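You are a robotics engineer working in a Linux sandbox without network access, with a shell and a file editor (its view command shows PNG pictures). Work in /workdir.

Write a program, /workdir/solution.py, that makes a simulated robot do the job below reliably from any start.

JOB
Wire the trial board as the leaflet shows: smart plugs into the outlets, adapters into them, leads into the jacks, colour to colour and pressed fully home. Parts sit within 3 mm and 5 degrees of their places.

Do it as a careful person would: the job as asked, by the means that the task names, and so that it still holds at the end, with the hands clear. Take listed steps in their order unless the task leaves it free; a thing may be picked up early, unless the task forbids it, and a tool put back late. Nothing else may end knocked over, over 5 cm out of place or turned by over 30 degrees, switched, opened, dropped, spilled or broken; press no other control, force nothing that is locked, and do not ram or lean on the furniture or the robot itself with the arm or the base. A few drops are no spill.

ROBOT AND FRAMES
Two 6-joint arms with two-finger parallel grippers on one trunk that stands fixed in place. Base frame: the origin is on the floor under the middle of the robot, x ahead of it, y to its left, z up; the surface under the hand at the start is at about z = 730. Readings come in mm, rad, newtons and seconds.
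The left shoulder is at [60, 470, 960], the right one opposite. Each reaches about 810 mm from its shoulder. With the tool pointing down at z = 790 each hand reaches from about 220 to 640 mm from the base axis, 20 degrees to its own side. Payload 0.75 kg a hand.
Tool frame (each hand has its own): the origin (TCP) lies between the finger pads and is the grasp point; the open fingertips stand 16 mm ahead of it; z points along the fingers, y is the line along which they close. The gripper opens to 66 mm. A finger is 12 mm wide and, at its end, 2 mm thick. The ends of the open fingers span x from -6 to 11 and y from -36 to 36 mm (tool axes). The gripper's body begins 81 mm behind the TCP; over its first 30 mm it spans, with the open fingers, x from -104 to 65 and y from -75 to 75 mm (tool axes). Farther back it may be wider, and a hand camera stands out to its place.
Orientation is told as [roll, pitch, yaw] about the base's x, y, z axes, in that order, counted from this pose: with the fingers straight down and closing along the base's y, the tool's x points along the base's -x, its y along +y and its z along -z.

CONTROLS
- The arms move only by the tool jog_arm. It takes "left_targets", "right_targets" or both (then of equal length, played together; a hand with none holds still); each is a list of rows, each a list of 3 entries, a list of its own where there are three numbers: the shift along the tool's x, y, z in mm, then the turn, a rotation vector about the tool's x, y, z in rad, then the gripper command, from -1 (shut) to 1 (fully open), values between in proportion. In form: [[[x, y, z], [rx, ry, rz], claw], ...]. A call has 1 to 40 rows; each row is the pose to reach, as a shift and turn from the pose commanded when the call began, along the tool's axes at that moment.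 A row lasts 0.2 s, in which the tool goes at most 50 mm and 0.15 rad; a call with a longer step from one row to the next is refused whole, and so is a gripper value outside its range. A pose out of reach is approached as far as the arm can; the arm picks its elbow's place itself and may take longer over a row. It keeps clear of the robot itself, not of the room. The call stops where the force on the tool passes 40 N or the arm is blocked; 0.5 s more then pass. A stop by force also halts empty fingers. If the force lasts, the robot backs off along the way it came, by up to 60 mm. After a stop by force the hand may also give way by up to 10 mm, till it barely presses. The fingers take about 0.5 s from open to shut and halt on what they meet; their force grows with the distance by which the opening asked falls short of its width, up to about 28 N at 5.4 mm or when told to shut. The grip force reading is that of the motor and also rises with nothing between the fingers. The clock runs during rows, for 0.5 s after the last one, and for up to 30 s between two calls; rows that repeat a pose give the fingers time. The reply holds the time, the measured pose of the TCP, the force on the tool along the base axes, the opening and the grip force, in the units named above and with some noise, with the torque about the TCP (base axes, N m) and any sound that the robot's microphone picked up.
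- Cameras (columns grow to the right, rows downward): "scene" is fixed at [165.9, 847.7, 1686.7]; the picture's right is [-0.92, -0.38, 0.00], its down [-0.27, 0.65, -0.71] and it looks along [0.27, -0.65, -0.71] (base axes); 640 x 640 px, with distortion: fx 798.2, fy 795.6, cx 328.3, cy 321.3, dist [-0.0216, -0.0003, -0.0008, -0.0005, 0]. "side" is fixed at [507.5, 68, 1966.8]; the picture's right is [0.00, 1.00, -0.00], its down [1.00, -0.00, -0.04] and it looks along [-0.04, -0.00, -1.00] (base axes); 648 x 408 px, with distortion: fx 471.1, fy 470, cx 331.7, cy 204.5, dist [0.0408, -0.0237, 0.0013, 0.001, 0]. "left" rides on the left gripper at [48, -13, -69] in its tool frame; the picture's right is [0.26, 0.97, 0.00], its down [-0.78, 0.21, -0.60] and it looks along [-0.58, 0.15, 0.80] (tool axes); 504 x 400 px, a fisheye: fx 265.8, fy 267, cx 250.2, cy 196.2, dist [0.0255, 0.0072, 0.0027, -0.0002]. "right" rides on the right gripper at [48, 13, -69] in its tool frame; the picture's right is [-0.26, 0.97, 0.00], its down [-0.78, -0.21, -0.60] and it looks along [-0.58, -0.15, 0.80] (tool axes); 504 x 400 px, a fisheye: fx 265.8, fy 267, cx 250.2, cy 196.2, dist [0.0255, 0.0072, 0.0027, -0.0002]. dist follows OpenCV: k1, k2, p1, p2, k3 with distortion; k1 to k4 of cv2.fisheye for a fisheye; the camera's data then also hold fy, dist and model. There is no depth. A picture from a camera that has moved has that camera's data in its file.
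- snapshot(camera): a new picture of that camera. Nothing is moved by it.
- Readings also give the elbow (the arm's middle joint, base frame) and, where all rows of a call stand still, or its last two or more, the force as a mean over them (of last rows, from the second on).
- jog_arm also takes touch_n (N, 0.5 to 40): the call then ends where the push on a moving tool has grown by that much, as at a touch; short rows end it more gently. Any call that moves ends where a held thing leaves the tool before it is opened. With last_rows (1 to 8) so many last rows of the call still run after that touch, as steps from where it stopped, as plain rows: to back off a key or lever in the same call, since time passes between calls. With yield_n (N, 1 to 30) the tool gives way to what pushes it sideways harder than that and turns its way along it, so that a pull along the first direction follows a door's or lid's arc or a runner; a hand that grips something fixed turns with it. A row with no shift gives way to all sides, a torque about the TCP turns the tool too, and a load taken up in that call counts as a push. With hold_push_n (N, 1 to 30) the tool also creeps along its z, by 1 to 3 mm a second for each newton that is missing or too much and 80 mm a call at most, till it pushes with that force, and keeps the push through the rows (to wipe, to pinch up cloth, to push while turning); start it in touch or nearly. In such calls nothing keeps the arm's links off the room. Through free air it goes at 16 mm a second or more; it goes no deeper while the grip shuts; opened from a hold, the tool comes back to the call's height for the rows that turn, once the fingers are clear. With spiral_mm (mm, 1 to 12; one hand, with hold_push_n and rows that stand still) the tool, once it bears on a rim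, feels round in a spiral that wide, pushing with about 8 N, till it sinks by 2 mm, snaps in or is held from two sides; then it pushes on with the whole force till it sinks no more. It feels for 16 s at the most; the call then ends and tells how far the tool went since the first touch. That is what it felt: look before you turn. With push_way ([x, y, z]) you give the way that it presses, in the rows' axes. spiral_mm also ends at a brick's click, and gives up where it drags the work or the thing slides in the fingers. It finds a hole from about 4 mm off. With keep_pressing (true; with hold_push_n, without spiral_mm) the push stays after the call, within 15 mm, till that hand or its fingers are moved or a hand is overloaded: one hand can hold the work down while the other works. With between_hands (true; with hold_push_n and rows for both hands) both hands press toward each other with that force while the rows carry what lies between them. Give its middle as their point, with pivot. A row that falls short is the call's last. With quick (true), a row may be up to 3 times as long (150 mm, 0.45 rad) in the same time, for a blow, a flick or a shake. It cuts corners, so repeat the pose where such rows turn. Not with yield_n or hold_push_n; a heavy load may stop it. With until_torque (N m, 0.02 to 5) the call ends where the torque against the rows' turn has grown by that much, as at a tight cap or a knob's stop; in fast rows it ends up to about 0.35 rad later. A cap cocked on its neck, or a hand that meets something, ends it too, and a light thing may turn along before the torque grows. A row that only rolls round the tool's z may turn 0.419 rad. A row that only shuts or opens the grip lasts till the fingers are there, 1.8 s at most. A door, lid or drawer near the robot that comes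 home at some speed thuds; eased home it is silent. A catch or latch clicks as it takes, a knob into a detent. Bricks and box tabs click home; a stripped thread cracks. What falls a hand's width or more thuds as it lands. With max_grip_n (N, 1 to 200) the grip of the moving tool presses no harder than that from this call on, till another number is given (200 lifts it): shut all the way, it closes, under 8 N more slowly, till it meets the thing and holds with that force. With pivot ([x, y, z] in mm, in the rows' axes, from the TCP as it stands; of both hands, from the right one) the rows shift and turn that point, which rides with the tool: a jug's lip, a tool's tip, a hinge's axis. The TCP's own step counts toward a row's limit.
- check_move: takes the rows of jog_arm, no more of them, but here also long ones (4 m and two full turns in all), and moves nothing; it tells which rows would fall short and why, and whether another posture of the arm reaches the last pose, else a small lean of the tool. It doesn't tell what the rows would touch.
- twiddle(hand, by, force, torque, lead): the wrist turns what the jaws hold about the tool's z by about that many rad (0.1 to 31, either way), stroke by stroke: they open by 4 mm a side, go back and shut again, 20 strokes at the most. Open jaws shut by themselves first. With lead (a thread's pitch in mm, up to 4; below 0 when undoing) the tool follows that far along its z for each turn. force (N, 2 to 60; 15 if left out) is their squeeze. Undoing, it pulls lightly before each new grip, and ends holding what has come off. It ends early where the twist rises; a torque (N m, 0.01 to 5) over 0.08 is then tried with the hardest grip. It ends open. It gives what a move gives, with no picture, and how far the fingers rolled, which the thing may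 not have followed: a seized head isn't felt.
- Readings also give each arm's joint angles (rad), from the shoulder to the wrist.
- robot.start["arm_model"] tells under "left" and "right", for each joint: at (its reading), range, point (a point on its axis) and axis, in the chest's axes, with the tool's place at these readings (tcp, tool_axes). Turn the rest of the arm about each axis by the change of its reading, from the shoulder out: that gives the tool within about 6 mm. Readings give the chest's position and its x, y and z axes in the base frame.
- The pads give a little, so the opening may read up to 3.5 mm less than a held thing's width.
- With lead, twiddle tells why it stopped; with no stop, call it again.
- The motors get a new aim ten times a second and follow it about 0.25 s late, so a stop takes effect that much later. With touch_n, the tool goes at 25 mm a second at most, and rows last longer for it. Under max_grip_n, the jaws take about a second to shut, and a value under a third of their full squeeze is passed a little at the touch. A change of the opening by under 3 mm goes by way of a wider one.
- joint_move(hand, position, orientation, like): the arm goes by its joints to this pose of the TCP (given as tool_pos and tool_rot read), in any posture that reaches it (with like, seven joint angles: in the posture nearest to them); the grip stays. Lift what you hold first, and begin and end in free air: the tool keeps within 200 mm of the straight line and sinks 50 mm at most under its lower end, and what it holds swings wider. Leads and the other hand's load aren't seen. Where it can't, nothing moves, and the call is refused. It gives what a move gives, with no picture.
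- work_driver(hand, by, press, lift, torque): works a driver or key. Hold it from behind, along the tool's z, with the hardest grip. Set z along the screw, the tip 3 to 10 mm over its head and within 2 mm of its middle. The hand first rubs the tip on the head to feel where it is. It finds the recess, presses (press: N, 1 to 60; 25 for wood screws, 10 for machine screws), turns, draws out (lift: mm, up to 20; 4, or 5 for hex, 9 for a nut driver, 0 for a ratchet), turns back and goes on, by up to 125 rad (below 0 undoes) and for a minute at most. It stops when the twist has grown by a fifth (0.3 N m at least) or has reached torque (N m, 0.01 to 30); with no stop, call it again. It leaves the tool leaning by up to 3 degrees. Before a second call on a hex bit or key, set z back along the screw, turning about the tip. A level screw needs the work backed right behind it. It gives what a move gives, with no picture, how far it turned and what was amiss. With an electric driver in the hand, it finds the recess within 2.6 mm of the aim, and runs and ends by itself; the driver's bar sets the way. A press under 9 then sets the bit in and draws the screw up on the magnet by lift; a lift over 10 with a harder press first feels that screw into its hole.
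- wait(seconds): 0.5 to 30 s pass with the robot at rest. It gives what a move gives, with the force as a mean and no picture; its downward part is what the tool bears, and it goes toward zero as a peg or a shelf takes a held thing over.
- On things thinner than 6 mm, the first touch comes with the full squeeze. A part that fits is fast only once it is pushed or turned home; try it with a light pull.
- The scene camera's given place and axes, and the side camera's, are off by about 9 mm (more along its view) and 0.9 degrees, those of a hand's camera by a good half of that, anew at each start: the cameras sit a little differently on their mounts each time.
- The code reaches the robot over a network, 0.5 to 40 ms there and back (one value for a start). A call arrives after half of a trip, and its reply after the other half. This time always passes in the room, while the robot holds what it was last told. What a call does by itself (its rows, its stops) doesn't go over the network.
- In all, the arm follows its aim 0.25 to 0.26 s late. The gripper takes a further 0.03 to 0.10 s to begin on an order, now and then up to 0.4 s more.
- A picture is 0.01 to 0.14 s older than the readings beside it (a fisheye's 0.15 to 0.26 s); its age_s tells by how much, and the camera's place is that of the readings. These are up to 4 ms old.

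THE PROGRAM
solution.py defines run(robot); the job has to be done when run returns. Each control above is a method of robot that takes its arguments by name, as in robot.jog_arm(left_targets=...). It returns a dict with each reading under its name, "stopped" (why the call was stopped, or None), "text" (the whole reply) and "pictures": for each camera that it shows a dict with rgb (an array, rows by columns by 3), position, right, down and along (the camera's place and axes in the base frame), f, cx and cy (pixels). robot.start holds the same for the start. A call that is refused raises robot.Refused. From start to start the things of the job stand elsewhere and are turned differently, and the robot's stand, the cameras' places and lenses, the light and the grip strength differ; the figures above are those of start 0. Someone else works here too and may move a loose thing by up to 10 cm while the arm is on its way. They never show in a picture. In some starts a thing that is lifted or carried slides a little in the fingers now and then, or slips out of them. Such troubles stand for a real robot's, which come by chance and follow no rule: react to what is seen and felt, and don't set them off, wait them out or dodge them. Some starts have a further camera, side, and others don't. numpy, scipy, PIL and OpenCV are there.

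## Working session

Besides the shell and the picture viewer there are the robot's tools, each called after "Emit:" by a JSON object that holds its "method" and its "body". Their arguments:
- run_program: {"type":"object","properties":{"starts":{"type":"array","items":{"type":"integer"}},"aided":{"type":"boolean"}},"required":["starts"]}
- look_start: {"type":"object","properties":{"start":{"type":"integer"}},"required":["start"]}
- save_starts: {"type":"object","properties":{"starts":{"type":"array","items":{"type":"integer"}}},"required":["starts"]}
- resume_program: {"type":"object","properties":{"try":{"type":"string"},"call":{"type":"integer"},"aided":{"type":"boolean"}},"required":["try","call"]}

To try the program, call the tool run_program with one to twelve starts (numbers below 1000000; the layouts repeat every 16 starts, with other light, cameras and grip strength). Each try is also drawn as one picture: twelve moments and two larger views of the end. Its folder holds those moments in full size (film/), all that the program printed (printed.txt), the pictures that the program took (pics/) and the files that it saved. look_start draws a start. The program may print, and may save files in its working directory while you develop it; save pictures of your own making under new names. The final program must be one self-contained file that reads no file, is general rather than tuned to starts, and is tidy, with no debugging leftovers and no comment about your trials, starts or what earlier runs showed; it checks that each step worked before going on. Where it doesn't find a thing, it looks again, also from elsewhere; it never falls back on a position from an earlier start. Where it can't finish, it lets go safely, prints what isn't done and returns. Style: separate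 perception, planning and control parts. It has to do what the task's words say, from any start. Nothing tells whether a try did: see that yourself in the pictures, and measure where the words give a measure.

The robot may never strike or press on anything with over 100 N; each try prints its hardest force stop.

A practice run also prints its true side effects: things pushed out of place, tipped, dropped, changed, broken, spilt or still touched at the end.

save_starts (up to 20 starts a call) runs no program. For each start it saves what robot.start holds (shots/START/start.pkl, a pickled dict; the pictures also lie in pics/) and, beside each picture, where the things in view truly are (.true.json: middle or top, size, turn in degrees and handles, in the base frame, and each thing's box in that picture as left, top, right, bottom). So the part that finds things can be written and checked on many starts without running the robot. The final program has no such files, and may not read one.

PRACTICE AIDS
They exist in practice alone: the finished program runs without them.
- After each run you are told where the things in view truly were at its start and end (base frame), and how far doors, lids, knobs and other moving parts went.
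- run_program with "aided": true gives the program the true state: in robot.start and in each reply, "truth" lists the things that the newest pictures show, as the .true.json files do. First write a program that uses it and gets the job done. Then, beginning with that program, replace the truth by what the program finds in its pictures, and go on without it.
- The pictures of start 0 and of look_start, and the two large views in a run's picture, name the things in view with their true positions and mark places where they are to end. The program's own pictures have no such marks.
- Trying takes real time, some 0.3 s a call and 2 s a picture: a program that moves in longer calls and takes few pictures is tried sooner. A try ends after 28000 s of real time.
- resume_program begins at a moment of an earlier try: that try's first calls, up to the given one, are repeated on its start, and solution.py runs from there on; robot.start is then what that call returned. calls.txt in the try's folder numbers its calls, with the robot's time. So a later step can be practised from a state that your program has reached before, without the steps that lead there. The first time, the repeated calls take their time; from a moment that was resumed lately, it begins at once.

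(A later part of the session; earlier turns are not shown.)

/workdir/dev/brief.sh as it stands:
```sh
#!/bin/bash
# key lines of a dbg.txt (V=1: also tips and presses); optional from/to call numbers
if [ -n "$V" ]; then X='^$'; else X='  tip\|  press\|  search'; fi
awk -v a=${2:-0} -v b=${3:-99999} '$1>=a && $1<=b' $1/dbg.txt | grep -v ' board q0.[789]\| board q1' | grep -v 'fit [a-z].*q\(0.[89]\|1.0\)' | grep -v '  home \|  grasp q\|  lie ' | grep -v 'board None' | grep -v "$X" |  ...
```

Emit:
{"method": "run_program", "body": {"starts": [0,1,2,3,6,7,8,9,11,13]}}

```text
start 0: the program ran to its end; ended at 763 s after 433 calls; force stops 0; side effects: none; picture: runs/016_start0/film.png
truly, at the start (base frame, mm): green smart plug middle [631.0, -290.0, 762.0], turned -107.0 degrees; red smart plug middle [611.0, -357.0, 762.0], turned -107.0 degrees; blue smart plug middle [651.0, -223.0, 762.0], turned -107.0 degrees; green adapter middle [656.0, 321.0, 760.0], turned -102.0 degrees; red adapter middle [637.0, 238.0, 760.0], turned -102.0 degrees; blue adapter middle [619.0, 155.0, 760.0], turned -102.0 degrees; green barrel plug middle [379.0, 382.0, 736.0], turned -102.0 degrees; red barrel plug middle [361.0, 299.0, 736.0], turned -102.0 degrees; blue barrel plug middle [343.0, 216.0, 736.0], turned -102.0 degrees; blue adapter lead middle [474.0, 187.0, 735.0]
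truly, at the end (base frame, mm): green smart plug middle [500.0, 95.0, 781.0], turned -90.0 degrees; red smart plug middle [500.0, 30.0, 781.0], turned -90.0 degrees; blue smart plug middle [500.0, -35.0, 781.0], turned -90.0 degrees; green adapter middle [491.0, 95.0, 816.0], turned -90.0 degrees; red adapter middle [492.0, 31.0, 816.0], turned -90.0 degrees; blue adapter middle [492.0, -36.0, 816.0], turned -90.0 degrees; green barrel plug middle [486.0, -144.0, 772.0], turned 89.0 degrees; red barrel plug middle [486.0, -194.0, 772.0], turned 89.0 degrees; blue barrel plug middle [486.0, -94.0, 773.0], turned 90.0 degrees; smart plug holder middle [636.0, -292.0, 740.0], turned -107.0 degrees; red adapter lead middle [425.0, -77.0, 766.0]; adapter holder middle [645.0, 237.0, 740.0], turned -105.0 degrees; blue adapter lead middle [422.0, -58.0, 761.0]; green adapter lead middle [423.0, -50.0, 771.0]
Done: all nine plugs are seated.

start 1: the program ran to its end; ended at 776 s after 441 calls; force stops 0; side effects: none; picture: runs/016_start1/film.png
truly, at the start (base frame, mm): green smart plug middle [597.0, -281.0, 762.0], turned -59.0 degrees; red smart plug middle [634.0, -341.0, 762.0], turned -59.0 degrees; blue smart plug middle [561.0, -222.0, 762.0], turned -59.0 degrees; green adapter middle [661.0, 411.0, 760.0], turned -90.0 degrees; red adapter middle [660.0, 326.0, 760.0], turned -90.0 degrees; blue adapter middle [660.0, 241.0, 760.0], turned -90.0 degrees; green barrel plug middle [377.0, 412.0, 736.0], turned -90.0 degrees; red barrel plug middle [377.0, 327.0, 736.0], turned -90.0 degrees; blue barrel plug middle [377.0, 242.0, 736.0], turned -90.0 degrees; smart plug holder middle [601.0, -279.0, 740.0], turned -59.0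 degrees; blue adapter lead middle [531.0, 288.0, 736.0]
truly, at the end (base frame, mm): green smart plug middle [500.0, 195.0, 781.0], turned -90.0 degrees; red smart plug middle [500.0, 130.0, 781.0], turned -90.0 degrees; blue smart plug middle [500.0, 65.0, 781.0], turned -90.0 degrees; green adapter middle [492.0, 195.0, 816.0], turned -90.0 degrees; red adapter middle [491.0, 131.0, 816.0], turned -90.0 degrees; blue adapter middle [491.0, 66.0, 816.0], turned -90.0 degrees; green barrel plug middle [486.0, -44.0, 772.0], turned 90.0 degrees; red barrel plug middle [486.0, -94.0, 772.0], turned 90.0 degrees; blue barrel plug middle [486.0, 6.0, 772.0], turned -79.0 degrees; smart plug holder middle [601.0, -279.0, 740.0], turned -59.0 degrees; green adapter lead middle [430.0, 72.0, 765.0]; adapter holder middle [673.0, 326.0, 740.0], turned -91.0 degrees; blue adapter lead middle [442.0, 61.0, 766.0]
Done: all nine plugs are seated.

start 2: the program ran to its end; ended at 898 s after 515 calls; force stops 1, the hardest at 40 N; side effects: none; picture: runs/016_start2/film.png
truly, at the start (base frame, mm): green smart plug middle [565.0, -417.0, 762.0], turned -83.0 degrees; red smart plug middle [573.0, -486.0, 762.0], turned -83.0 degrees; blue smart plug middle [557.0, -347.0, 762.0], turned -83.0 degrees; green adapter middle [669.0, 281.0, 760.0], turned -92.0 degrees; red adapter middle [665.0, 196.0, 760.0], turned -92.0 degrees; blue adapter middle [662.0, 111.0, 760.0], turned -92.0 degrees; green barrel plug middle [386.0, 293.0, 736.0], turned -92.0 degrees; red barrel plug middle [382.0, 208.0, 736.0], turned -92.0 degrees; blue barrel plug middle [379.0, 123.0, 736.0], turned -92.0 degrees
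truly, at the end (base frame, mm): green smart plug middle [500.0, 94.0, 782.0], turned -87.0 degrees; red smart plug middle [500.0, 30.0, 781.0], turned -90.0 degrees; blue smart plug middle [500.0, -35.0, 781.0], turned -90.0 degrees; green adapter middle [494.0, 92.0, 819.0], turned -86.0 degrees; red adapter middle [492.0, 30.0, 816.0], turned -90.0 degrees; blue adapter middle [492.0, -35.0, 816.0], turned -90.0 degrees; green barrel plug middle [204.0, -141.0, 738.0], turned -31.0 degrees; red barrel plug middle [315.0, -39.0, 736.0], turned 70.0 degrees; blue barrel plug middle [485.0, -94.0, 773.0], turned -90.0 degrees
Not done: red barrel plug, green barrel plug

start 3: the program ran to its end; ended at 1054 s after 595 calls; force stops 1, the hardest at 42 N; side effects: none; picture: runs/016_start3/film.png
truly, at the start (base frame, mm): green smart plug middle [532.0, -394.0, 762.0], turned -87.0 degrees; red smart plug middle [536.0, -463.0, 762.0], turned -87.0 degrees; blue smart plug middle [528.0, -324.0, 762.0], turned -87.0 degrees; green adapter middle [703.0, 450.0, 760.0], turned -70.0 degrees; red adapter middle [731.0, 370.0, 760.0], turned -70.0 degrees; blue adapter middle [760.0, 290.0, 760.0], turned -70.0 degrees; green barrel plug middle [436.0, 355.0, 736.0], turned -70.0 degrees; red barrel plug middle [464.0, 275.0, 736.0], turned -70.0 degrees; blue barrel plug middle [493.0, 195.0, 736.0], turned -70.0 degrees; smart plug holder middle [537.0, -393.0, 740.0], turned -87.0 degrees
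truly, at the end (base frame, mm): green smart plug middle [500.0, 95.0, 781.0], turned -91.0 degrees; red smart plug middle [500.0, 30.0, 781.0], turned -90.0 degrees; blue smart plug middle [500.0, -35.0, 781.0], turned -90.0 degrees; green adapter middle [492.0, 95.0, 816.0], turned -89.0 degrees; red adapter middle [491.0, 30.0, 816.0], turned -90.0 degrees; blue adapter middle [492.0, -35.0, 816.0], turned -90.0 degrees; green barrel plug middle [486.0, -144.0, 772.0], turned -48.0 degrees; red barrel plug middle [485.0, -194.0, 773.0], turned -153.0 degrees; blue barrel plug middle [486.0, -94.0, 772.0], turned -90.0 degrees; smart plug holder middle [536.0, -393.0, 740.0], turned -88.0 degrees; red adapter lead middle [458.0, -123.0, 791.0]; blue adapter lead middle [425.0, -75.0, 762.0]; green adapter lead middle [440.0, -51.0, 783.0]
Done: all nine plugs are seated.

start 6: the program ran to its end; ended at 832 s after 488 calls; force stops 3, the hardest at 40 N; side effects: none; picture: runs/016_start6/film.png
truly, at the start (base frame, mm): green smart plug middle [588.0, -373.0, 762.0], turned -72.0 degrees; red smart plug middle [609.0, -439.0, 762.0], turned -72.0 degrees; blue smart plug middle [566.0, -306.0, 762.0], turned -72.0 degrees; green adapter middle [651.0, 333.0, 760.0], turned -101.0 degrees; red adapter middle [635.0, 250.0, 760.0], turned -101.0 degrees; blue adapter middle [618.0, 167.0, 760.0], turned -101.0 degrees; green barrel plug middle [373.0, 388.0, 736.0], turned -101.0 degrees; red barrel plug middle [357.0, 305.0, 736.0], turned -101.0 degrees; blue barrel plug middle [340.0, 222.0, 736.0], turned -101.0 degrees
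truly, at the end (base frame, mm): green smart plug middle [500.0, 95.0, 781.0], turned -90.0 degrees; red smart plug middle [500.0, 30.0, 781.0], turned -90.0 degrees; blue smart plug middle [500.0, -35.0, 781.0], turned -90.0 degrees; green adapter middle [492.0, 95.0, 816.0], turned -90.0 degrees; red adapter middle [492.0, 31.0, 816.0], turned -89.0 degrees; blue adapter middle [492.0, -35.0, 816.0], turned -90.0 degrees; green barrel plug middle [486.0, -144.0, 773.0], turned 90.0 degrees; red barrel plug middle [486.0, -194.0, 773.0], turned 90.0 degrees; blue barrel plug middle [486.0, -94.0, 772.0], turned 89.0 degrees; smart plug holder middle [592.0, -372.0, 740.0], turned -73.0 degrees; red adapter lead middle [418.0, -85.0, 773.0]; adapter holder middle [647.0, 247.0, 740.0], turned -101.0 degrees; blue adapter lead middle [415.0, -66.0, 763.0]
Done: all nine plugs are seated.

start 7: the program ran to its end; ended at 850 s after 491 calls; force stops 2, the hardest at 40 N; side effects: none; picture: runs/016_start7/film.png
truly, at the start (base frame, mm): green smart plug middle [372.0, -369.0, 762.0], turned -104.0 degrees; red smart plug middle [355.0, -437.0, 762.0], turned -104.0 degrees; blue smart plug middle [388.0, -301.0, 762.0], turned -104.0 degrees; green adapter middle [670.0, 450.0, 760.0], turned -68.0 degrees; red adapter middle [703.0, 371.0, 760.0], turned -68.0 degrees; blue adapter middle [735.0, 293.0, 760.0], turned -68.0 degrees; green barrel plug middle [408.0, 342.0, 736.0], turned -68.0 degrees; red barrel plug middle [441.0, 263.0, 736.0], turned -68.0 degrees; blue barrel plug middle [473.0, 184.0, 736.0], turned -68.0 degrees; smart plug holder middle [377.0, -370.0, 740.0], turned -104.0 degrees; red adapter lead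 middle [565.0, 314.0, 735.0]; blue adapter lead middle [598.0, 235.0, 735.0]; green adapter lead middle [533.0, 392.0, 735.0]; leaflet middle [730.0, -191.0, 863.0], turned -105.0 degrees
truly, at the end (base frame, mm): green smart plug middle [500.0, 95.0, 781.0], turned -91.0 degrees; red smart plug middle [500.0, 30.0, 781.0], turned -90.0 degrees; blue smart plug middle [500.0, -35.0, 781.0], turned -90.0 degrees; green adapter middle [492.0, 95.0, 816.0], turned -90.0 degrees; red adapter middle [492.0, 31.0, 816.0], turned -90.0 degrees; blue adapter middle [492.0, -36.0, 816.0], turned -90.0 degrees; green barrel plug middle [486.0, -144.0, 772.0], turned -90.0 degrees; red barrel plug middle [486.0, -194.0, 772.0], turned 90.0 degrees; blue barrel plug middle [486.0, -94.0, 771.0], turned -90.0 degrees; smart plug holder middle [377.0, -370.0, 740.0], turned -104.0 degrees; red adapter lead middle [426.0, -69.0, 766.0]; blue adapter lead middle [423.0, -69.0, 761.0]; green adapter lead middle [424.0, -42.0, 779.0]
Done: all nine plugs are seated.

start 8: the program ran to its end; ended at 855 s after 510 calls; force stops 2, the hardest at 40 N; side effects: none; picture: runs/016_start8/film.png
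truly, at the start (base frame, mm): green smart plug middle [386.0, -395.0, 762.0], turned -113.0 degrees; red smart plug middle [359.0, -460.0, 762.0], turned -113.0 degrees; blue smart plug middle [413.0, -331.0, 762.0], turned -113.0 degrees; green adapter middle [748.0, 368.0, 760.0], turned -96.0 degrees; red adapter middle [738.0, 283.0, 760.0], turned -96.0 degrees; blue adapter middle [729.0, 199.0, 760.0], turned -96.0 degrees; green barrel plug middle [466.0, 399.0, 736.0], turned -96.0 degrees; red barrel plug middle [457.0, 315.0, 736.0], turned -96.0 degrees; blue barrel plug middle [447.0, 230.0, 736.0], turned -96.0 degrees; blue adapter lead middle [581.0, 215.0, 735.0]; red adapter lead middle [590.0, 299.0, 735.0]; smart plug holder middle [391.0, -397.0, 740.0], turned -113.0 degrees; green adapter lead middle [600.0, 384.0, 735.0]; leaflet middle [808.0, -163.0, 863.0], turned -102.0 degrees
truly, at the end (base frame, mm): green smart plug middle [500.0, 95.0, 781.0], turned -90.0 degrees; red smart plug middle [500.0, 30.0, 781.0], turned -90.0 degrees; blue smart plug middle [500.0, -35.0, 781.0], turned -90.0 degrees; green adapter middle [492.0, 95.0, 816.0], turned -90.0 degrees; red adapter middle [492.0, 30.0, 816.0], turned -90.0 degrees; blue adapter middle [492.0, -35.0, 816.0], turned -90.0 degrees; green barrel plug middle [486.0, -144.0, 772.0], turned 90.0 degrees; red barrel plug middle [486.0, -194.0, 772.0], turned 90.0 degrees; blue barrel plug middle [486.0, -94.0, 772.0], turned 90.0 degrees; smart plug holder middle [391.0, -397.0, 740.0], turned -113.0 degrees; red adapter lead middle [423.0, -86.0, 771.0]
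Done: all nine plugs are seated.

start 9: the program ran to its end; ended at 1584 s after 842 calls; force stops 0; side effects: none; picture: runs/016_start9/film.png
truly, at the start (base frame, mm): green smart plug middle [446.0, -362.0, 762.0], turned -59.0 degrees; red smart plug middle [482.0, -422.0, 762.0], turned -59.0 degrees; blue smart plug middle [410.0, -302.0, 762.0], turned -59.0 degrees; green adapter middle [647.0, 259.0, 760.0], turned -94.0 degrees; red adapter middle [641.0, 175.0, 760.0], turned -94.0 degrees; blue adapter middle [636.0, 90.0, 760.0], turned -94.0 degrees; green barrel plug middle [364.0, 278.0, 736.0], turned -94.0 degrees; red barrel plug middle [359.0, 193.0, 736.0], turned -94.0 degrees; blue barrel plug middle [353.0, 108.0, 736.0], turned -94.0 degrees; red adapter lead middle [493.0, 184.0, 735.0]; blue adapter lead middle [512.0, 149.0, 737.0]; green adapter lead middle [498.0, 269.0, 735.0]; smart plug holder middle [450.0, -359.0, 740.0], turned -59.0 degrees; adapter holder middle [654.0, 174.0, 740.0], turned -94.0 degrees
truly, at the end (base frame, mm): green smart plug middle [500.0, 95.0, 781.0], turned -90.0 degrees; red smart plug middle [500.0, 30.0, 781.0], turned -90.0 degrees; blue smart plug middle [500.0, -35.0, 781.0], turned -90.0 degrees; green adapter middle [492.0, 95.0, 816.0], turned -90.0 degrees; red adapter middle [492.0, 29.0, 816.0], turned -90.0 degrees; blue adapter middle [492.0, -35.0, 816.0], turned -90.0 degrees; green barrel plug middle [486.0, -144.0, 772.0], turned 90.0 degrees; red barrel plug middle [466.0, -182.0, 753.0], turned 89.0 degrees; blue barrel plug middle [486.0, -94.0, 772.0], turned 90.0 degrees; smart plug holder middle [450.0, -360.0, 740.0], turned -59.0 degrees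; red adapter lead middle [421.0, -84.0, 761.0]; green adapter lead middle [434.0, -36.0, 773.0]
Not done: red barrel plug

start 11: the program ran to its end; ended at 863 s after 447 calls; force stops 1, the hardest at 40 N; side effects: none; picture: runs/016_start11/film.png
truly, at the start (base frame, mm): green smart plug middle [640.0, -360.0, 762.0], turned -73.0 degrees; red smart plug middle [661.0, -427.0, 762.0], turned -73.0 degrees; blue smart plug middle [620.0, -293.0, 762.0], turned -73.0 degrees; green adapter middle [613.0, 403.0, 760.0], turned -75.0 degrees; red adapter middle [636.0, 321.0, 760.0], turned -75.0 degrees; blue adapter middle [659.0, 239.0, 760.0], turned -75.0 degrees; green barrel plug middle [340.0, 328.0, 736.0], turned -75.0 degrees; red barrel plug middle [363.0, 246.0, 736.0], turned -75.0 degrees; blue barrel plug middle [386.0, 164.0, 736.0], turned -75.0 degrees
truly, at the end (base frame, mm): green smart plug middle [499.0, 95.0, 781.0], turned -90.0 degrees; red smart plug middle [500.0, 30.0, 781.0], turned -90.0 degrees; blue smart plug middle [500.0, -35.0, 781.0], turned -90.0 degrees; green adapter middle [491.0, 95.0, 816.0], turned -90.0 degrees; red adapter middle [491.0, 31.0, 817.0], turned -90.0 degrees; blue adapter middle [491.0, -35.0, 816.0], turned -90.0 degrees; green barrel plug middle [486.0, -144.0, 772.0], turned -90.0 degrees; red barrel plug middle [438.0, -4.0, 743.0], turned 33.0 degrees; blue barrel plug middle [486.0, -94.0, 772.0], turned 90.0 degrees; smart plug holder middle [644.0, -359.0, 740.0], turned -73.0 degrees; adapter holder middle [647.0, 325.0, 740.0], turned -75.0 degrees; blue adapter lead middle [419.0, -58.0, 769.0]; red adapter lead middle [445.0, -55.0, 771.0]
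Not done: red barrel plug

start 13: the program ran to its end; ended at 874 s after 513 calls; force stops 2, the hardest at 40 N; side effects: none; picture: runs/016_start13/film.png
truly, at the start (base frame, mm): green smart plug middle [470.0, -373.0, 762.0], turned -97.0 degrees; red smart plug middle [462.0, -443.0, 762.0], turned -97.0 degrees; blue smart plug middle [479.0, -304.0, 762.0], turned -97.0 degrees; green adapter middle [675.0, 436.0, 760.0], turned -84.0 degrees; red adapter middle [684.0, 351.0, 760.0], turned -84.0 degrees; blue adapter middle [693.0, 267.0, 760.0], turned -84.0 degrees; green barrel plug middle [393.0, 405.0, 736.0], turned -84.0 degrees; red barrel plug middle [402.0, 321.0, 736.0], turned -84.0 degrees; blue barrel plug middle [411.0, 236.0, 736.0], turned -84.0 degrees
truly, at the end (base frame, mm): green smart plug middle [500.0, 95.0, 781.0], turned -90.0 degrees; red smart plug middle [500.0, 30.0, 781.0], turned -90.0 degrees; blue smart plug middle [500.0, -35.0, 781.0], turned -90.0 degrees; green adapter middle [492.0, 95.0, 816.0], turned -90.0 degrees; red adapter middle [492.0, 31.0, 816.0], turned -90.0 degrees; blue adapter middle [492.0, -35.0, 816.0], turned -91.0 degrees; green barrel plug middle [486.0, -144.0, 772.0], turned 90.0 degrees; red barrel plug middle [486.0, -194.0, 772.0], turned -90.0 degrees; blue barrel plug middle [485.0, -94.0, 773.0], turned 89.0 degrees; smart plug holder middle [476.0, -374.0, 740.0], turned -97.0 degrees; blue adapter lead middle [432.0, -90.0, 756.0]; red adapter lead middle [423.0, -78.0, 769.0]; adapter holder middle [694.0, 352.0, 740.0], turned -84.0 degrees; green adapter lead middle [443.0, -42.0, 776.0]
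Done: all nine plugs are seated.
```

```bash
cd /workdir; for s in 0 1 2 3 6 7 8 9 11 13; do echo "== $s"; head -c 1200 runs/016_start$s/printed.txt; grep -n -i 'block\|trouble\|stop' runs/016_start$s/dbg.txt | head -8 | cut -c1-200; done
```

```text
== 0
Done: all nine plugs are seated.
== 1
Done: all nine plugs are seated.
== 2
Not done: red barrel plug, green barrel plug
169:159 PRINT stopped in row 4 (left hand): the force on the tool passed its limit at 40 N (the readings are from after the stop); the commanded pose is now the measured one
538:512 PRINT stopped in row 5 (right hand): the held thing left the tool; the commanded pose is now the measured one
== 3
Done: all nine plugs are seated.
131:114 PRINT stopped in row 8 (left hand): the force on the tool passed its limit at 42 N (the readings are from after the stop); the commanded pose is now the measured one
== 6
Done: all nine plugs are seated.
74:63 PRINT stopped in row 9 (right hand): the force on the tool passed its limit at 40 N (the readings are from after the stop); the commanded pose is now the measured one
142:123 PRINT stopped in row 7 (left hand): the force on the tool passed its limit at 40 N (the readings are from after the stop); the commanded pose is now the measured one
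166:140 PRINT stopped in row 6 (left hand): the force on the tool passed its limit at 40 N (the readings are from after the stop); the commanded pose is now the measured one
== 7
Done: all nine plugs are seated.
108:108 PRINT stopped in row 6 (left hand): the force on the tool passed its limit at 40 N (the readings are from after the stop); the commanded pose is now the measured one
253:250 PRINT stopped in row 6 (left hand): the force on the tool passed its limit at 40 N (the readings are from after the stop); the commanded pose is now the measured one
== 8
Done: all nine plugs are seated.
63:55 PRINT stopped in row 7 (right hand): the force on the tool passed its limit at 40 N (the readings are from after the stop); the commanded pose is now the measured one
138:121 PRINT stopped in row 11 (left hand): the force on the tool passed its limit at 40 N (the readings are from after the stop); the commanded pose is now the measured one
== 9
Not done: red barrel plug
== 11
Not done: red barrel plug
114:100 PRINT stopped in row 9 (left hand): the force on the tool passed its limit at 40 N (the readings are from after the stop); the commanded pose is now the measured one
== 13
Done: all nine plugs are seated.
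127:101 PRINT stopped in row 3 (left hand): the force on the tool passed its limit at 40 N (the readings are from after the stop); the commanded pose is now the measured one
309:238 PRINT stopped in row 3 (left hand): the force on the tool passed its limit at 40 N (the readings are from after the stop); the commanded pose is now the measured one
```

```bash
cd /workdir && cat dev/hooks.py dev/e9.py dev/presses.py; cat src/h_planner.py
```

```text
import sys
_print=print
def shape_name(sh):
    for i,k in enumerate(KINDS):
        if sh is k.holder: return (i,'holder')
        for c in COLOURS:
            if sh is k.shapes[c]: return (i,c)
    return 'board'
def _hooks(robot):
    np.set_printoptions(precision=1,suppress=True,linewidth=200)
    LOG=open('dbg.txt','w')
    def log(*a): _print(len([e for e in robot.log if e['name']!='note']),*a,file=LOG,flush=True)
    globals()['log']=log;globals()['print']=lambda *a:(log('PRINT',*a),_print(*a) if 'Done:' in str(a) or 'done:' in str(a) else 0)
    def dots(f):
        o=f.outline
        if len(o)<8: return np.zeros((0,3))
        m=o.linearise(f.view)[0];return np.c_[o.origin+m[:,None]*o.normal,o.match(m,2.)[1]].astype(np.float32)
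    def note(s,view,part,f):
        robot.note(fit=part.name,dots=dots(f),view=f.view,q=f.quality,mount=view.mount,glare=view.photo.glare,held=part.held,camera=view.camera,tool=view.tool,holder=part.holder,others=[(shape_name(b[0]),b[1]) for b in s.bodies([part])])
    def wrap(cls,name):
        def deco(g):
            f=getattr(cls,name);setattr(cls,name,lambda *a,**k:g(f,*a,**k))
        return deco
    fits=[]
    @wrap(World,'fit_part')
    def _(f,s,view,part,*a,**k): r=f(s,view,part,*a,**k);fits.append((part,r));return r
    @wrap(World,'refit')
    def _(f,s,view,part,guess,*a,**k):
        fits.clear();r=f(s,view,part,guess,*a,**k);b=r or max((x[1] for x in fits),key=lambda x:x.merit);note(s,view,part,b);t=pose_twist(inv(guess)@b.pose)
        log(f"  fit{'' if r else ' FAILED'} {part.name} q{b.quality:.2f} n{b.count:.0f} sup{b.support:.2f} x{len(fits)} d",t[:3],t[3:]/DEG,f'z{b.pose[2,3]:.0f} roll{np.arctan2(b.pose[2,1],b.pose[2,2])/DEG:.0f}');return r
    @wrap(World,'measure_grasp')
    def _(f,s,view,part,g,*a):
        fits.clear()
        try: r=f(s,view,part,g,*a)
        except Trouble: log('  grasp FAILED');raise
        t=pose_twist(g@inv(r));T=view.tool@inv(r);F=[x[1] for x in fits];b=min(F,key=lambda x:norm(x.pose[:3,3]-T[:3,3]));note(s,view,part,b)
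        log(f"  {'SLID' if a[1] and (norm(t[:3])>1.5 or norm(t[3:])>3*DEG) else 'grasp'} q{b.quality:.2f}",t[:3],t[3:]/DEG);return r
    @wrap(World,'lie_in')
    def _(f,s,view,p,S):
        r=f(s,view,p,S);log('  lie',p.name,*(() if r is None else (r[:3,3],rot_log(r[:3,:3])/DEG)));return r
    @wrap(World,'search')
    def _(f,s,view,parts,*a):
        fits.clear();t=_time.process_time();f(s,view,parts,*a);o=''
        for p in parts:
            F=[x[1] for x in fits if x[0] is p]
            if F: b=max(F,key=lambda x:x.merit);note(s,view,p,b);o+=f" {p.name[:7]} q{b.quality:.2f} m{b.merit:.0f}{'+' if b.merit==p.merit else ''}"
        log('  search',o,f'{_time.process_time()-t:.0f}s')
    @wrap(World,'sight_board')
    def _(f,s,view,*a,**k):
        r=f(s,view,*a,**k)
        if r: robot.note(fit='board',dots=dots(r),view=r.view,q=r.quality)
        log('  board',r and f'q{r.quality:.2f} n{r.count:.0f} s{r.surprise:.0f}');return r
    @wrap(Job,'sight_socket')
    def _(f,s,hand,*a):
        S,lie=f(s,hand,*a);k=hand.load.kind;m,d=k.tip(lie);log('  tip',m[np.abs(k.way)<.5],f'd {d:.1f} rot',rot_log(lie[:3,:3])/DEG,'F',hand.arm.force,'snaps',hand.arm.snaps);return S,lie
    @wrap(Job,'check_seat')
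    def _(f,s,hand,p):
        f(s,hand,p);log('SEAT',p.name,p.lie[:3,3],rot_log(p.lie[:3,:3])/DEG,'seated' if p.seated else 'NOT SEATED','snapped' if p.snapped else 'NO SNAP')
    def traced(cls,name,show):
        @wrap(cls,name)
        def _(f,s,*a,**k): log(name.upper(),show(s,*a));return f(s,*a,**k)
    traced(Job,'pick',lambda s,p,n,g,w:f"{p.name} {n} at {p.pose[:3,3]} y{heading(p.pose)/DEG:.0f} up{p.pose[2,:3]} g{g[:3,3]} pitch {np.arctan2(g[0,2],-g[2,2])/DEG:.0f}{'' if g[1,1]>.9 else '*'}")
    traced(Job,'put_down',lambda s,h,st:f"{st[:3,3]} y{heading(st)/DEG:.0f} up{st[2,:3]} gap {h.arm.gap}")
    traced(Job,'lay_aside',lambda s,h:'');traced(Job,'inspect',lambda s:'');traced(Job,'locate',lambda s,p:p.name);traced(Job,'insert',lambda s,h:f"{h.load.name} {h.name} gap {h.arm.gap} grasp {rot_log(h.grasp[:3,:3]@TOOL_DOWN)/DEG}")
    @wrap(Arm,'press')
    def _(f,s,w,F): log('  press',f"{F:.0f}");f(s,w,F)
    @wrap(Job,'install')
    def _(f,s,p):
        _pickle.dump(get_state(s,robot.start),open(f"ckpt_{len([e for e in robot.log if e['name']!='note'])}.pkl",'wb'))
        f(s,p)
    @wrap(Arm,'home_in')
    def _(f,s,b,g,*a,**k):
        n=len(robot.log);f(s,b,g,*a,**k);log('  home',len(robot.log)-n,s.pose[:3,3]-s.linkage.forward(g)[:3,3],round(separation(s.pose,s.linkage.forward(g))[1]/DEG,1),'trim',s.trim[s.way,np.arange(6)]*1e3)


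_run=run
def run(robot):
    robot=Recorder(robot);_hooks(robot)
    try: _run(robot)
    finally: robot.save()
import sys,re
for run in sys.argv[1:]:
    o=None;seen={}
    for l in open(run+'/dbg.txt'):
        w=l.split()
        if w[1]=='INSERT':
            name=w[2][0]+w[3][0].upper()+(w[5] if w[3]!='adapter' else w[4])[0];seen[name]=seen.get(name,0)+1;o=f"{run[-2:]} {name}:";s0=None;pr=None;n0=int(w[0]);tips=0;P={'S':16,'A':13.7,'B':9.7}[name[1]]
        elif o and w[1]=='press': pr=w[2]
        elif o and w[1]=='tip':
            m=re.search(r'tip \[(.*?)\] d (\S+) rot \[(.*?)\] F \[(.*?)\] snaps (\d+)',l);s=int(m[5]);s0=s if s0 is None else s0;F=list(map(float,m[4].split()));r=list(map(float,m[3].split()))
            if pr is None: tips+=1;last=f" {tips}t[{','.join(m[1].split())}]{m[2]}"
            else: o+=last+f" |{pr}:{float(m[2])+P:.1f} F{F[0 if name[1]=='B' else 2]:.0f}{f' r{r[0]:.0f},{r[1]:.0f}' if max(map(abs,r[:2]))>1 else ''}{'!' if s>s0 else ''}";last=''
            s0=s
        elif o and w[1]=='PRINT': o+=' <'+('40N' if '40 N' in l else ' '.join(w[2:])[-28:])+'>'
        elif o and w[1] in('SEAT','PICK','LOCATE'):
            if w[1]=='SEAT': o+=' => '+re.sub(' +',' ',l[l.index('['):]).strip().replace(' seated snapped','')
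            if seen[name]<3: print(o)
            o=None
# =============================================================================
# Planning: grasps, hand-overs and paths
# =============================================================================

APPROACH = 45.0  # a grasp is looked at from this far back along the fingers
SPARE_OPENING = 18.0


def hand_points(gap):
    """Points on the fingers, the gripper's body and the camera, in the tool's axes."""
    depths, sections = [-81, -35, 18], np.array([[-26, 29, 6.6, 24.5], [-21, 29, 4.7, 24], [-1, 8, 0, 1]])
    points = []
    for z in (18, 12, 6, 0, -8, -16, -25, -35, -48, -62):
        back, front, inner, outer = (np.interp(z, depths, column) for column in sections.T)
        points += [(x, side * (gap / 2 + y), z) for side in (1, -1)
                   for x, y in ((back, outer), ((back + front) / 2, outer), (front, outer), (front, inner), (back, inner))]
    return np.r_[points, box_points([(-104, -75, -140), (65, 75, -81)], (6, 6, 2)),
                 box_points([(35, -32, -81), (68, 32, -62)], (2, 3, 2))]


def looking_pose(position, pitch, yaw=0.0):
    """Tool pose with the fingers leaning ahead by 'pitch' degrees and the camera behind them."""
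    return pose(rot_exp(EZ * yaw * DEG) @ rot_exp(-EY * pitch * DEG) @ TOOL_DOWN, position)


def moved_by(poses, step):
    """The poses shifted by a step along the base axes."""
    out = np.array(poses)
    out[..., :3, 3] += step
    return out


@lru_cache(maxsize=None)
def grasps_of(kind):
    """Tool poses in a part's axes, and the width that each grips."""
    poses, widths = [], []
    for axis, point in kind.pinches:
        for y in (axis, -axis):
            for angle in np.arange(48) * 7.5 * DEG:
                z = rot_exp(axis * angle) @ EX
                rot = np.column_stack([np.cross(y, z), y, z])
                poses.append(pose(rot, point - rot @ kind.pad))
                widths.append(axis @ (kind.case[1] - kind.case[0]))
    return np.array(poses), np.array(widths)


def unrolled(kind, grasp):
    """The grasp as it would be had the plug not rolled between the fingers."""
    return turn(EX, -np.arctan(grasp[2, 1] / grasp[1, 1])) @ grasp if kind.rolls else grasp


def posture_cost(model, tools):
    """How awkward each tool pose is for an arm; infinite where it can't be had."""
    linkage = model.linkage
    angles, spare = model.angles(tools), linkage.spare_reach(tools)
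    room = np.minimum(angles - linkage.limits[0], linkage.limits[1] - angles).min(-1)
    tilt = np.arccos(np.clip(-tools[..., 2, 2], -1, 1))
    cost = (2 * np.maximum(1 - spare / 45, 0) ** 2 + (tilt / (45 * DEG)) ** 4 + 0.1 * tilt
            + 3 * np.maximum(0.6 - angles[..., 4], 0) + 2 * np.maximum(0.4 - room, 0) + 6 * np.maximum(1 - room / 0.12, 0) ** 2
            + 0.03 * angles[..., 5] ** 2)
    return np.where((spare > 7) & (room > 0.005) & (angles[..., 4] > 0.2) & (tilt < 58 * DEG), cost, np.inf)


def viewpoints(world, point):
    """Hands and tool poses from which to look at a point: the easiest first, each from another side."""
    tools = np.array([looking_pose(point, pitch, yaw) @ shift(z=-115) for pitch in (-15, 5, 20, 35, 50) for yaw in range(-90, 91, 30)])
    tools = tools[Obstacles(world, leads=True).clearance(tools, hand_points(66)) > 12]
    costs = [posture_cost(world.calibration.arms[hand], tools) for hand in HANDS]
    chosen = []
    for hand, index in zip(*np.unravel_index(np.argsort(costs, None), np.shape(costs))):
        if np.isfinite(costs[hand][index]) and all(separation(tools[index], tool)[1] > 50 * DEG for _, tool in chosen):
            chosen.append((HANDS[hand], tools[index]))
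    return chosen[:3]


def free_spots(world, part):
    """Places on the bare table between the arms."""
    spots = np.array([shift(x, y, 0) for x in range(290, 441, 35) for y in range(-120, 121, 40)])
    room = Obstacles(world, part, leads=True).clearance(spots, np.array([[0, 0, TABLE_Z + 5]]), table=False)
    spots = spots[room > min(85, room.max() - 15)]
    return spots[::max(1, len(spots) // 9)]


def uprighted(tool):
    """The tool's rotation with its lean brought down to a slight one."""
    axis = np.cross(tool[:3, 2], -EZ)
    return rot_exp(unit(axis) * max(np.arcsin(norm(axis)) - 12 * DEG, 0)) @ tool[:3, :3]


def laying_pose(world, part, model, tool, points):
    """A tool pose that brings the points, however they ride with it, down onto the bare table."""
    rot = uprighted(tool)
    height = TABLE_Z + 2 - (points @ rot[2]).min()
    tools = np.array([pose(rot, (*spot[:2, 3], height)) for spot in free_spots(world, part)])
    return tools[np.minimum(posture_cost(model, tools), 100).argmin()]


class GraspPlan:
    """The cheapest way to get one part into its socket, with stops on the table for a new grip if need be."""

    STOP = 2.0

    def __init__(self, world, part, anyhow):
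        self.world, self.part, self.kind = world, part, part.kind
        self.models = [world.calibration.arms[hand] for hand in HANDS]
        self.obstacles = Obstacles(world, part)
        self.grasps, self.widths = grasps_of(part.kind)
        rests = self.kind.rests + self.kind.falls * (anyhow and not self.kind.rolls)
        self.stations = (free_spots(world, part)[:, None] @ headed(rests, range(0, 360, 20))).reshape(-1, 4, 4)
        at_station = self.rest_cost(self.stations, self.grasps, self.widths, thrifty=True)
        self.to_go = self.seat_cost(self.grasps, self.widths)
        self.toll = self.STOP + 0.5 * (1 - self.stations[:, 0, 0])
        for _ in range(2):
            self.station_to_go = (at_station + self.to_go[:, None]).min((0, 2)) + self.toll
            self.to_go = np.minimum(self.to_go, (at_station + self.station_to_go[:, None]).min(1))

    def path_cost(self, paths, widths, thrifty=False):
        """For each hand and each row of tool poses: the worst posture, or infinite where anything is in the way."""
        cost = np.full((len(HANDS), len(paths)), np.inf)
        upright = np.flatnonzero(paths[:, 0, 2, 2] < -0.5)
        for hand, model in enumerate(self.models):
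            cost[hand, upright] = posture_cost(model, paths[upright]).max(1)
        for width in np.unique(widths):
            rows = np.flatnonzero(np.isfinite(cost.min(0)) & (widths == width))
            points = hand_points(width + SPARE_OPENING)
            height = (paths[rows, 0, 2, :3] @ points.T + paths[rows, 0, 2, 3:] - TABLE_Z - 10 * (points[:, 2] < -50)).min(1)
            cost[:, rows[height <= -1]], rows = np.inf, rows[height > -1]
            if len(rows):
                checked = paths[rows, :2 if thrifty else 3].reshape(-1, 4, 4)
                points = points[ConvexHull(points).vertices] if thrifty else points
                room = self.obstacles.clearance(checked, points, table=False).reshape(len(rows), -1).min(1)
                cost[:, rows] += np.where(room > 0, 2 * np.maximum(1 - room / 8, 0), np.inf)
        return cost

    def rest_cost(self, places, grasps, widths, thrifty=False):
        """Cost of taking the part from each place, or of leaving it there, for each hand and grasp."""
        tools = (places[:, None] @ grasps).reshape(-1, 4, 4)
        paths = np.stack([tools, tools @ shift(z=-APPROACH), moved_by(tools, 25 * EZ)], 1)
        cost = self.path_cost(paths, np.tile(widths, len(places)), thrifty).reshape(len(HANDS), len(places), -1)
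        off_middle = norm(grasps[:, :3, :3] @ self.kind.pad + grasps[:, :3, 3] - self.kind.middle)
        return cost + 0.01 * off_middle + (off_middle / 25) ** 4

    def seat_cost(self, grasps, widths):
        """Cost of the insertion for each hand and grasp; the camera has to look on from the robot's side."""
        socket = self.world.board @ self.part.socket()
        tools = socket @ grasps
        paths = np.stack([tools, tools @ shift(z=-APPROACH),
                          moved_by(tools, -(self.kind.prong + 18) * socket[:3, :3] @ self.kind.way)], 1)
        pitch = np.arctan2(grasps[:, 0, 2], -grasps[:, 2, 2])
        usable = (grasps[:, 1, 1] > 0.9) & (pitch > -20 * DEG)
        lever = norm(np.cross(grasps[:, :3, :3] @ self.kind.pad + grasps[:, :3, 3], self.kind.way))
        cost = 0.5 * ((pitch - 15 * DEG) / (30 * DEG)) ** 2 + (lever / 11) ** 2
        return self.path_cost(paths, widths) + np.where(usable, cost, np.inf)

    def cost_from(self, place):
        return self.rest_cost(place[None], self.grasps, self.widths)[:, 0] + self.to_go

    def pick(self, place):
        """The hand, grasp and width with which to take the part from this place."""
        self.obstacles = Obstacles(self.world, self.part)
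        cost = self.seat_cost(self.grasps, self.widths) if self.part.plugged else self.cost_from(self.kind.levelled(place))
        for name, failed in self.part.failed_grasps:
            cost[HANDS.index(name)] += 1.5 * (norm((self.grasps - failed)[:, :3, :3].reshape(-1, 9)) < 0.25)
        hand, grasp = np.unravel_index(cost.argmin(), cost.shape)
        if not np.isfinite(cost[hand, grasp]):
            raise Trouble("no way to grasp the " + self.part.name)
        return HANDS[hand], self.grasps[grasp], self.widths[grasp]

    def next_stop(self, hand, grasp, width):
        """Where to put down the part that is held so, or None where it can go straight into its socket."""
        row, grasps, widths = HANDS.index(hand), grasp[None], np.array([width])
        leaving = self.rest_cost(self.stations, unrolled(self.kind, grasp)[None], widths)[row, :, 0]
        likely = np.argsort(leaving + self.station_to_go)[:12]
        by_station = [leaving[i] + self.toll[i] + self.cost_from(self.stations[i]).min() for i in likely]
        direct = self.seat_cost(grasps, widths)[row, 0]
        if not np.isfinite(min(direct, *by_station)):
            raise Trouble("no way to put down the " + self.part.name)
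        return None if direct < min(by_station) + 1 else self.stations[likely[np.argmin(by_station)]]


def raised(linkage, tool, height):
    """The tool pose lifted to a height, and drawn toward the shoulder as far as the arm's reach asks."""
    tool = moved_by(tool, max(height - tool[2, 3], 0) * EZ)
    wrist, reach = linkage.to_wrist(tool), linkage.upper_arm + linkage.forearm - 12
    share = np.sqrt(max(reach ** 2 - wrist[2] ** 2, 0)) / norm(wrist[:2])
    return moved_by(tool, min(share - 1, 0) * wrist * (1, 1, 0))


def within_reach(linkage, tool):
    """The tool pose, leant about its fingertips as far as the arm's reach asks."""
    leant = np.array([tool @ turn(EY, angle * DEG) for angle in sorted(range(-24, 25, 2), key=abs)])
    return leant[np.minimum(linkage.spare_reach(leant), 5).argmax()]


def lead_detour(world, part, tool):
    """Tool poses that draw a lead round the board's end to the robot's side, lest it come to lie on the outlets."""
    x, y, _ = apply(inv(world.board), tool[:3, 3])
    if x < -130:
        return []
    low, high = BOARD_BOXES[0, :, 1] + (-60, 60)
    beside = max(y, high) if y > (low + high) / 2 else min(y, low)
    spots = [(min(x, 20), beside)] * bool(beside != y) + [(-160, beside), (-175, part.socket()[1, 3])]
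    return [pose(uprighted(tool), apply(world.board, (*spot, 95))) for spot in spots]


def route(model, obstacles, points, start, goal):
    """Postures that lead from one posture to another, going only as high as the obstacles ask."""
    ends = model.tool(np.array([start, goal]))
    end_room = obstacles.clearance(ends, points)
    best, best_lack = None, np.inf
    for height in (None, 790, 815, 840, 865, 890, 920, 960):
        path = [start, goal]
        if height:
            path[1:1] = [model.angles(raised(model.linkage, end, height)) for end in ends if end[2, 3] < height - 3]
        if norm(ends[0, :2, 3] - ends[1, :2, 3]) > 70 and max(height or 0, ends[:, 2, 3].min()) < 790:
            continue
        tools = model.tool(np.concatenate([np.linspace(a, b, int(np.abs(b - a).max() / 0.03) + 3) for a, b in zip(path, path[1:])]))
        from_ends = norm(tools[:, None, :2, 3] - ends[:, :2, 3])
        wanted = np.minimum((end_room - 3 + 0.2 * from_ends).min(1), 20)
        lack = (wanted - obstacles.clearance(tools, points)).max()
        if lack <= 0:
            return path[1:]
        if lack < best_lack - 2:
            best, best_lack = path[1:], lack
    if best_lack > 15:
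        raise Trouble("no free path")
    return best
```

```bash
cd /workdir && dev/brief.sh runs/016_start2 380 520 | grep -v 'INSERT\|PUT_D' | tail -70
```

```text
472 PRINT a pose is out of the right arm's reach
472 PRINT no way to put down the greenB
474 LAY_ASIDE 
474 PRINT a pose is out of the right arm's reach
474 PRINT no way to put down the greenB
476 LAY_ASIDE 
476 PRINT a pose is out of the right arm's reach
476 PRINT no way to put down the greenB
478 LAY_ASIDE 
478 PRINT a pose is out of the right arm's reach
478 PRINT no way to put down the greenB
480 LAY_ASIDE 
480 PRINT a pose is out of the right arm's reach
480 PRINT no way to put down the greenB
482 LAY_ASIDE 
482 PRINT a pose is out of the right arm's reach
482 PRINT no way to put down the greenB
484 LAY_ASIDE 
484 PRINT a pose is out of the right arm's reach
484 PRINT no way to put down the greenB
486 LAY_ASIDE 
486 PRINT a pose is out of the right arm's reach
486 PRINT no way to put down the greenB
488 LAY_ASIDE 
488 PRINT a pose is out of the right arm's reach
488 PRINT no way to put down the greenB
490 LAY_ASIDE 
490 PRINT a pose is out of the right arm's reach
490 PRINT no way to put down the greenB
492 LAY_ASIDE 
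492 PRINT a pose is out of the right arm's reach
492 PRINT no way to put down the greenB
494 LAY_ASIDE 
494 PRINT a pose is out of the right arm's reach
494 PRINT no way to put down the greenB
496 LAY_ASIDE 
496 PRINT a pose is out of the right arm's reach
496 PRINT no way to put down the greenB
498 LAY_ASIDE 
498 PRINT a pose is out of the right arm's reach
498 PRINT no way to put down the greenB
500 LAY_ASIDE 
500 PRINT a pose is out of the right arm's reach
500 PRINT no way to put down the greenB
502 LAY_ASIDE 
502 PRINT a pose is out of the right arm's reach
502 PRINT no way to put down the greenB
504 LAY_ASIDE 
504 PRINT a pose is out of the right arm's reach
504 PRINT no way to put down the greenB
506 LAY_ASIDE 
506 PRINT a pose is out of the right arm's reach
506 PRINT no way to put down the greenB
508 LAY_ASIDE 
508 PRINT a pose is out of the right arm's reach
508 PRINT no way to put down the greenB
510 LAY_ASIDE 
510 PRINT a pose is out of the right arm's reach
510 PRINT no way to put down the greenB
512 PRINT stopped in row 5 (right hand): the held thing left the tool
512 PRINT no way to put down the greenB
515 LOCATE greenB
515 PRINT no free path
515 PRINT the greenB is not to be found
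515 LOCATE greenB
515 PRINT no free path
515 PRINT the greenB is not to be found
515 PRINT the greenB could not be plugged in
515 PRINT no free path
515 PRINT Not done: redB, green barrel plug
```

View /workdir/runs/016_start2/film.png

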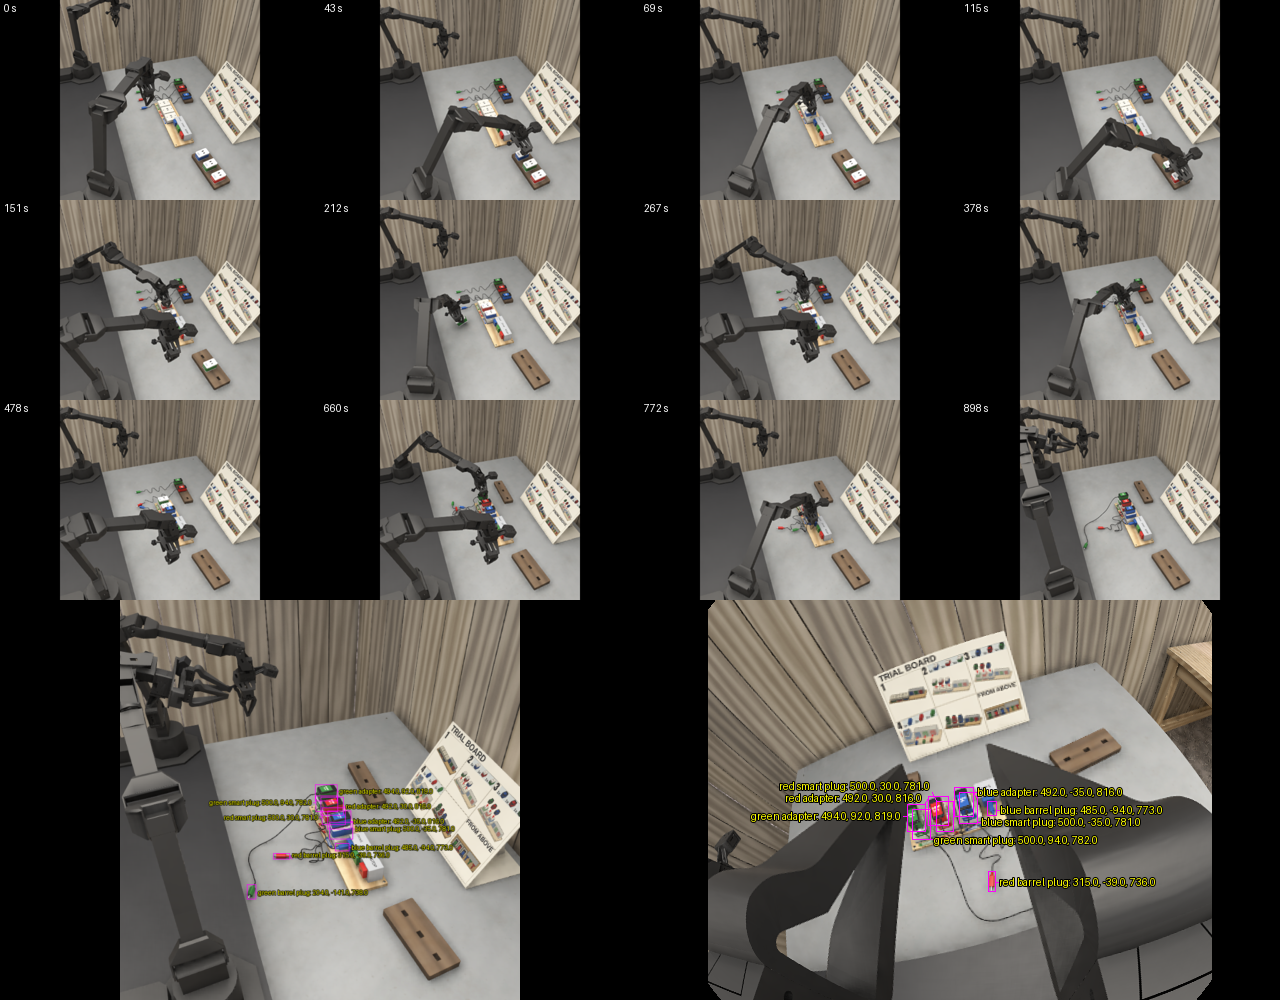

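```bash
cd /workdir && dev/brief.sh runs/016_start2 380 456 | cut -c1-170; echo; echo ==== 11; dev/brief.sh runs/016_start11 360 456 | uniq -f1 | head -50
```

```text
382 SEAT greenA [0 0 0.3] [-0.3 0 -0.1] seated snapped
382 LOCATE blueB
384 PICK blueB left at [351.9 142.4 735.7] y152 pitch -30*
393 PUT_DOWN [357.6 -106.6 736.5] y100 gap 13.0
395 fit blueB q0.77 n51 sup0.66 x2 d [-1.1 -1.4 -1.8] [-0.7 -2.3 -1.1] z757 roll10
395 SLID q0.77 [-1.1 -1.4 -1.8] [-0.7 -2.3 -1.1]
399 PICK blueB right at [344.9 -104. 733.5] y136 up[-0.2 -0.3 0.9] pitch 15
409 PUT_DOWN [408.6 -120 736.5] y0 gap 14.9
415 PICK blueB right at [404.8 -116.4 732.8] y9 up[0 -0.1 1.] pitch 8
424 fit blueB q0.74 n78 sup0.70 x2 d [-2.8 -1. 1.1] [0.3 3.9 0.1] z756 roll-0
424 INSERT blueB right gap 12.0 grasp [-0.2 -11.4 -0.4]
435 fit blueB q0.76 n69 sup0.31 x2 d [0.9 0 -0.9] [-0.7 -2.1 0.8] z769 roll-1
437 fit blueB q0.58 n68 sup0.57 x3 d [1.1 -0.3 -1.3] [-0.3 -2.2 0.6] z769 roll-0
439 fit blueB q0.73 n64 sup0.32 x2 d [0.7 -0.3 -0.7] [0 -1.3 0.2] z769 roll-0
443 SEAT blueB [0.5 -0.5 -1.] [-3.6 -0.2 -0.4] seated snapped
443 LOCATE greenB
448 PICK greenB right at [371. -76.8 738.] y156 up[0 0.1 1.] pitch -8
451 PRINT the greenB has moved
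451 PICK greenB right at [371.4 -78.6 738.1] y173 up[0 0.3 0.9] pitch -8

==== 11
361 SEAT blueB [-0.1 -0.2 -0.3] [-1.9 0.3 -0.9] seated snapped
361 LOCATE greenB
364 PICK greenB left at [330.9 298.3 735.] y112 pitch 8*
372 PUT_DOWN [292.4 53.4 736.5] y80 gap 11.8
378 PICK greenB right at [284.6 54.1 734.6] y105 up[-0.1 -0.1 1.] pitch 23
388 INSERT greenB right gap 12.0 grasp [1. -17.4 0.5]
406 SEAT greenB [0.8 -0.2 -0.5] [-1.3 0.1 -0.3] seated snapped
406 LOCATE redB
409 PRINT no way to grasp the redB
409 LOCATE redB
414 PRINT no way to grasp the redB
414 LOCATE redB
416 PRINT no way to grasp the redB
416 LOCATE redB
418 PRINT no way to grasp the redB
418 LOCATE redB
420 PRINT no way to grasp the redB
420 LOCATE redB
422 PRINT no way to grasp the redB
422 LOCATE redB
424 PRINT no way to grasp the redB
424 LOCATE redB
426 PRINT no way to grasp the redB
426 LOCATE redB
428 PRINT no way to grasp the redB
428 LOCATE redB
430 PRINT no way to grasp the redB
430 LOCATE redB
432 PRINT no way to grasp the redB
432 LOCATE redB
434 PRINT no way to grasp the redB
434 LOCATE redB
436 PRINT no way to grasp the redB
436 LOCATE redB
438 PRINT no way to grasp the redB
438 LOCATE redB
440 PRINT no way to grasp the redB
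440 LOCATE redB
442 PRINT no way to grasp the redB
442 LOCATE redB
444 PRINT no way to grasp the redB
444 LOCATE redB
446 PRINT no way to grasp the redB
446 PRINT the redB could not be plugged in
447 PRINT Not done: redB
```

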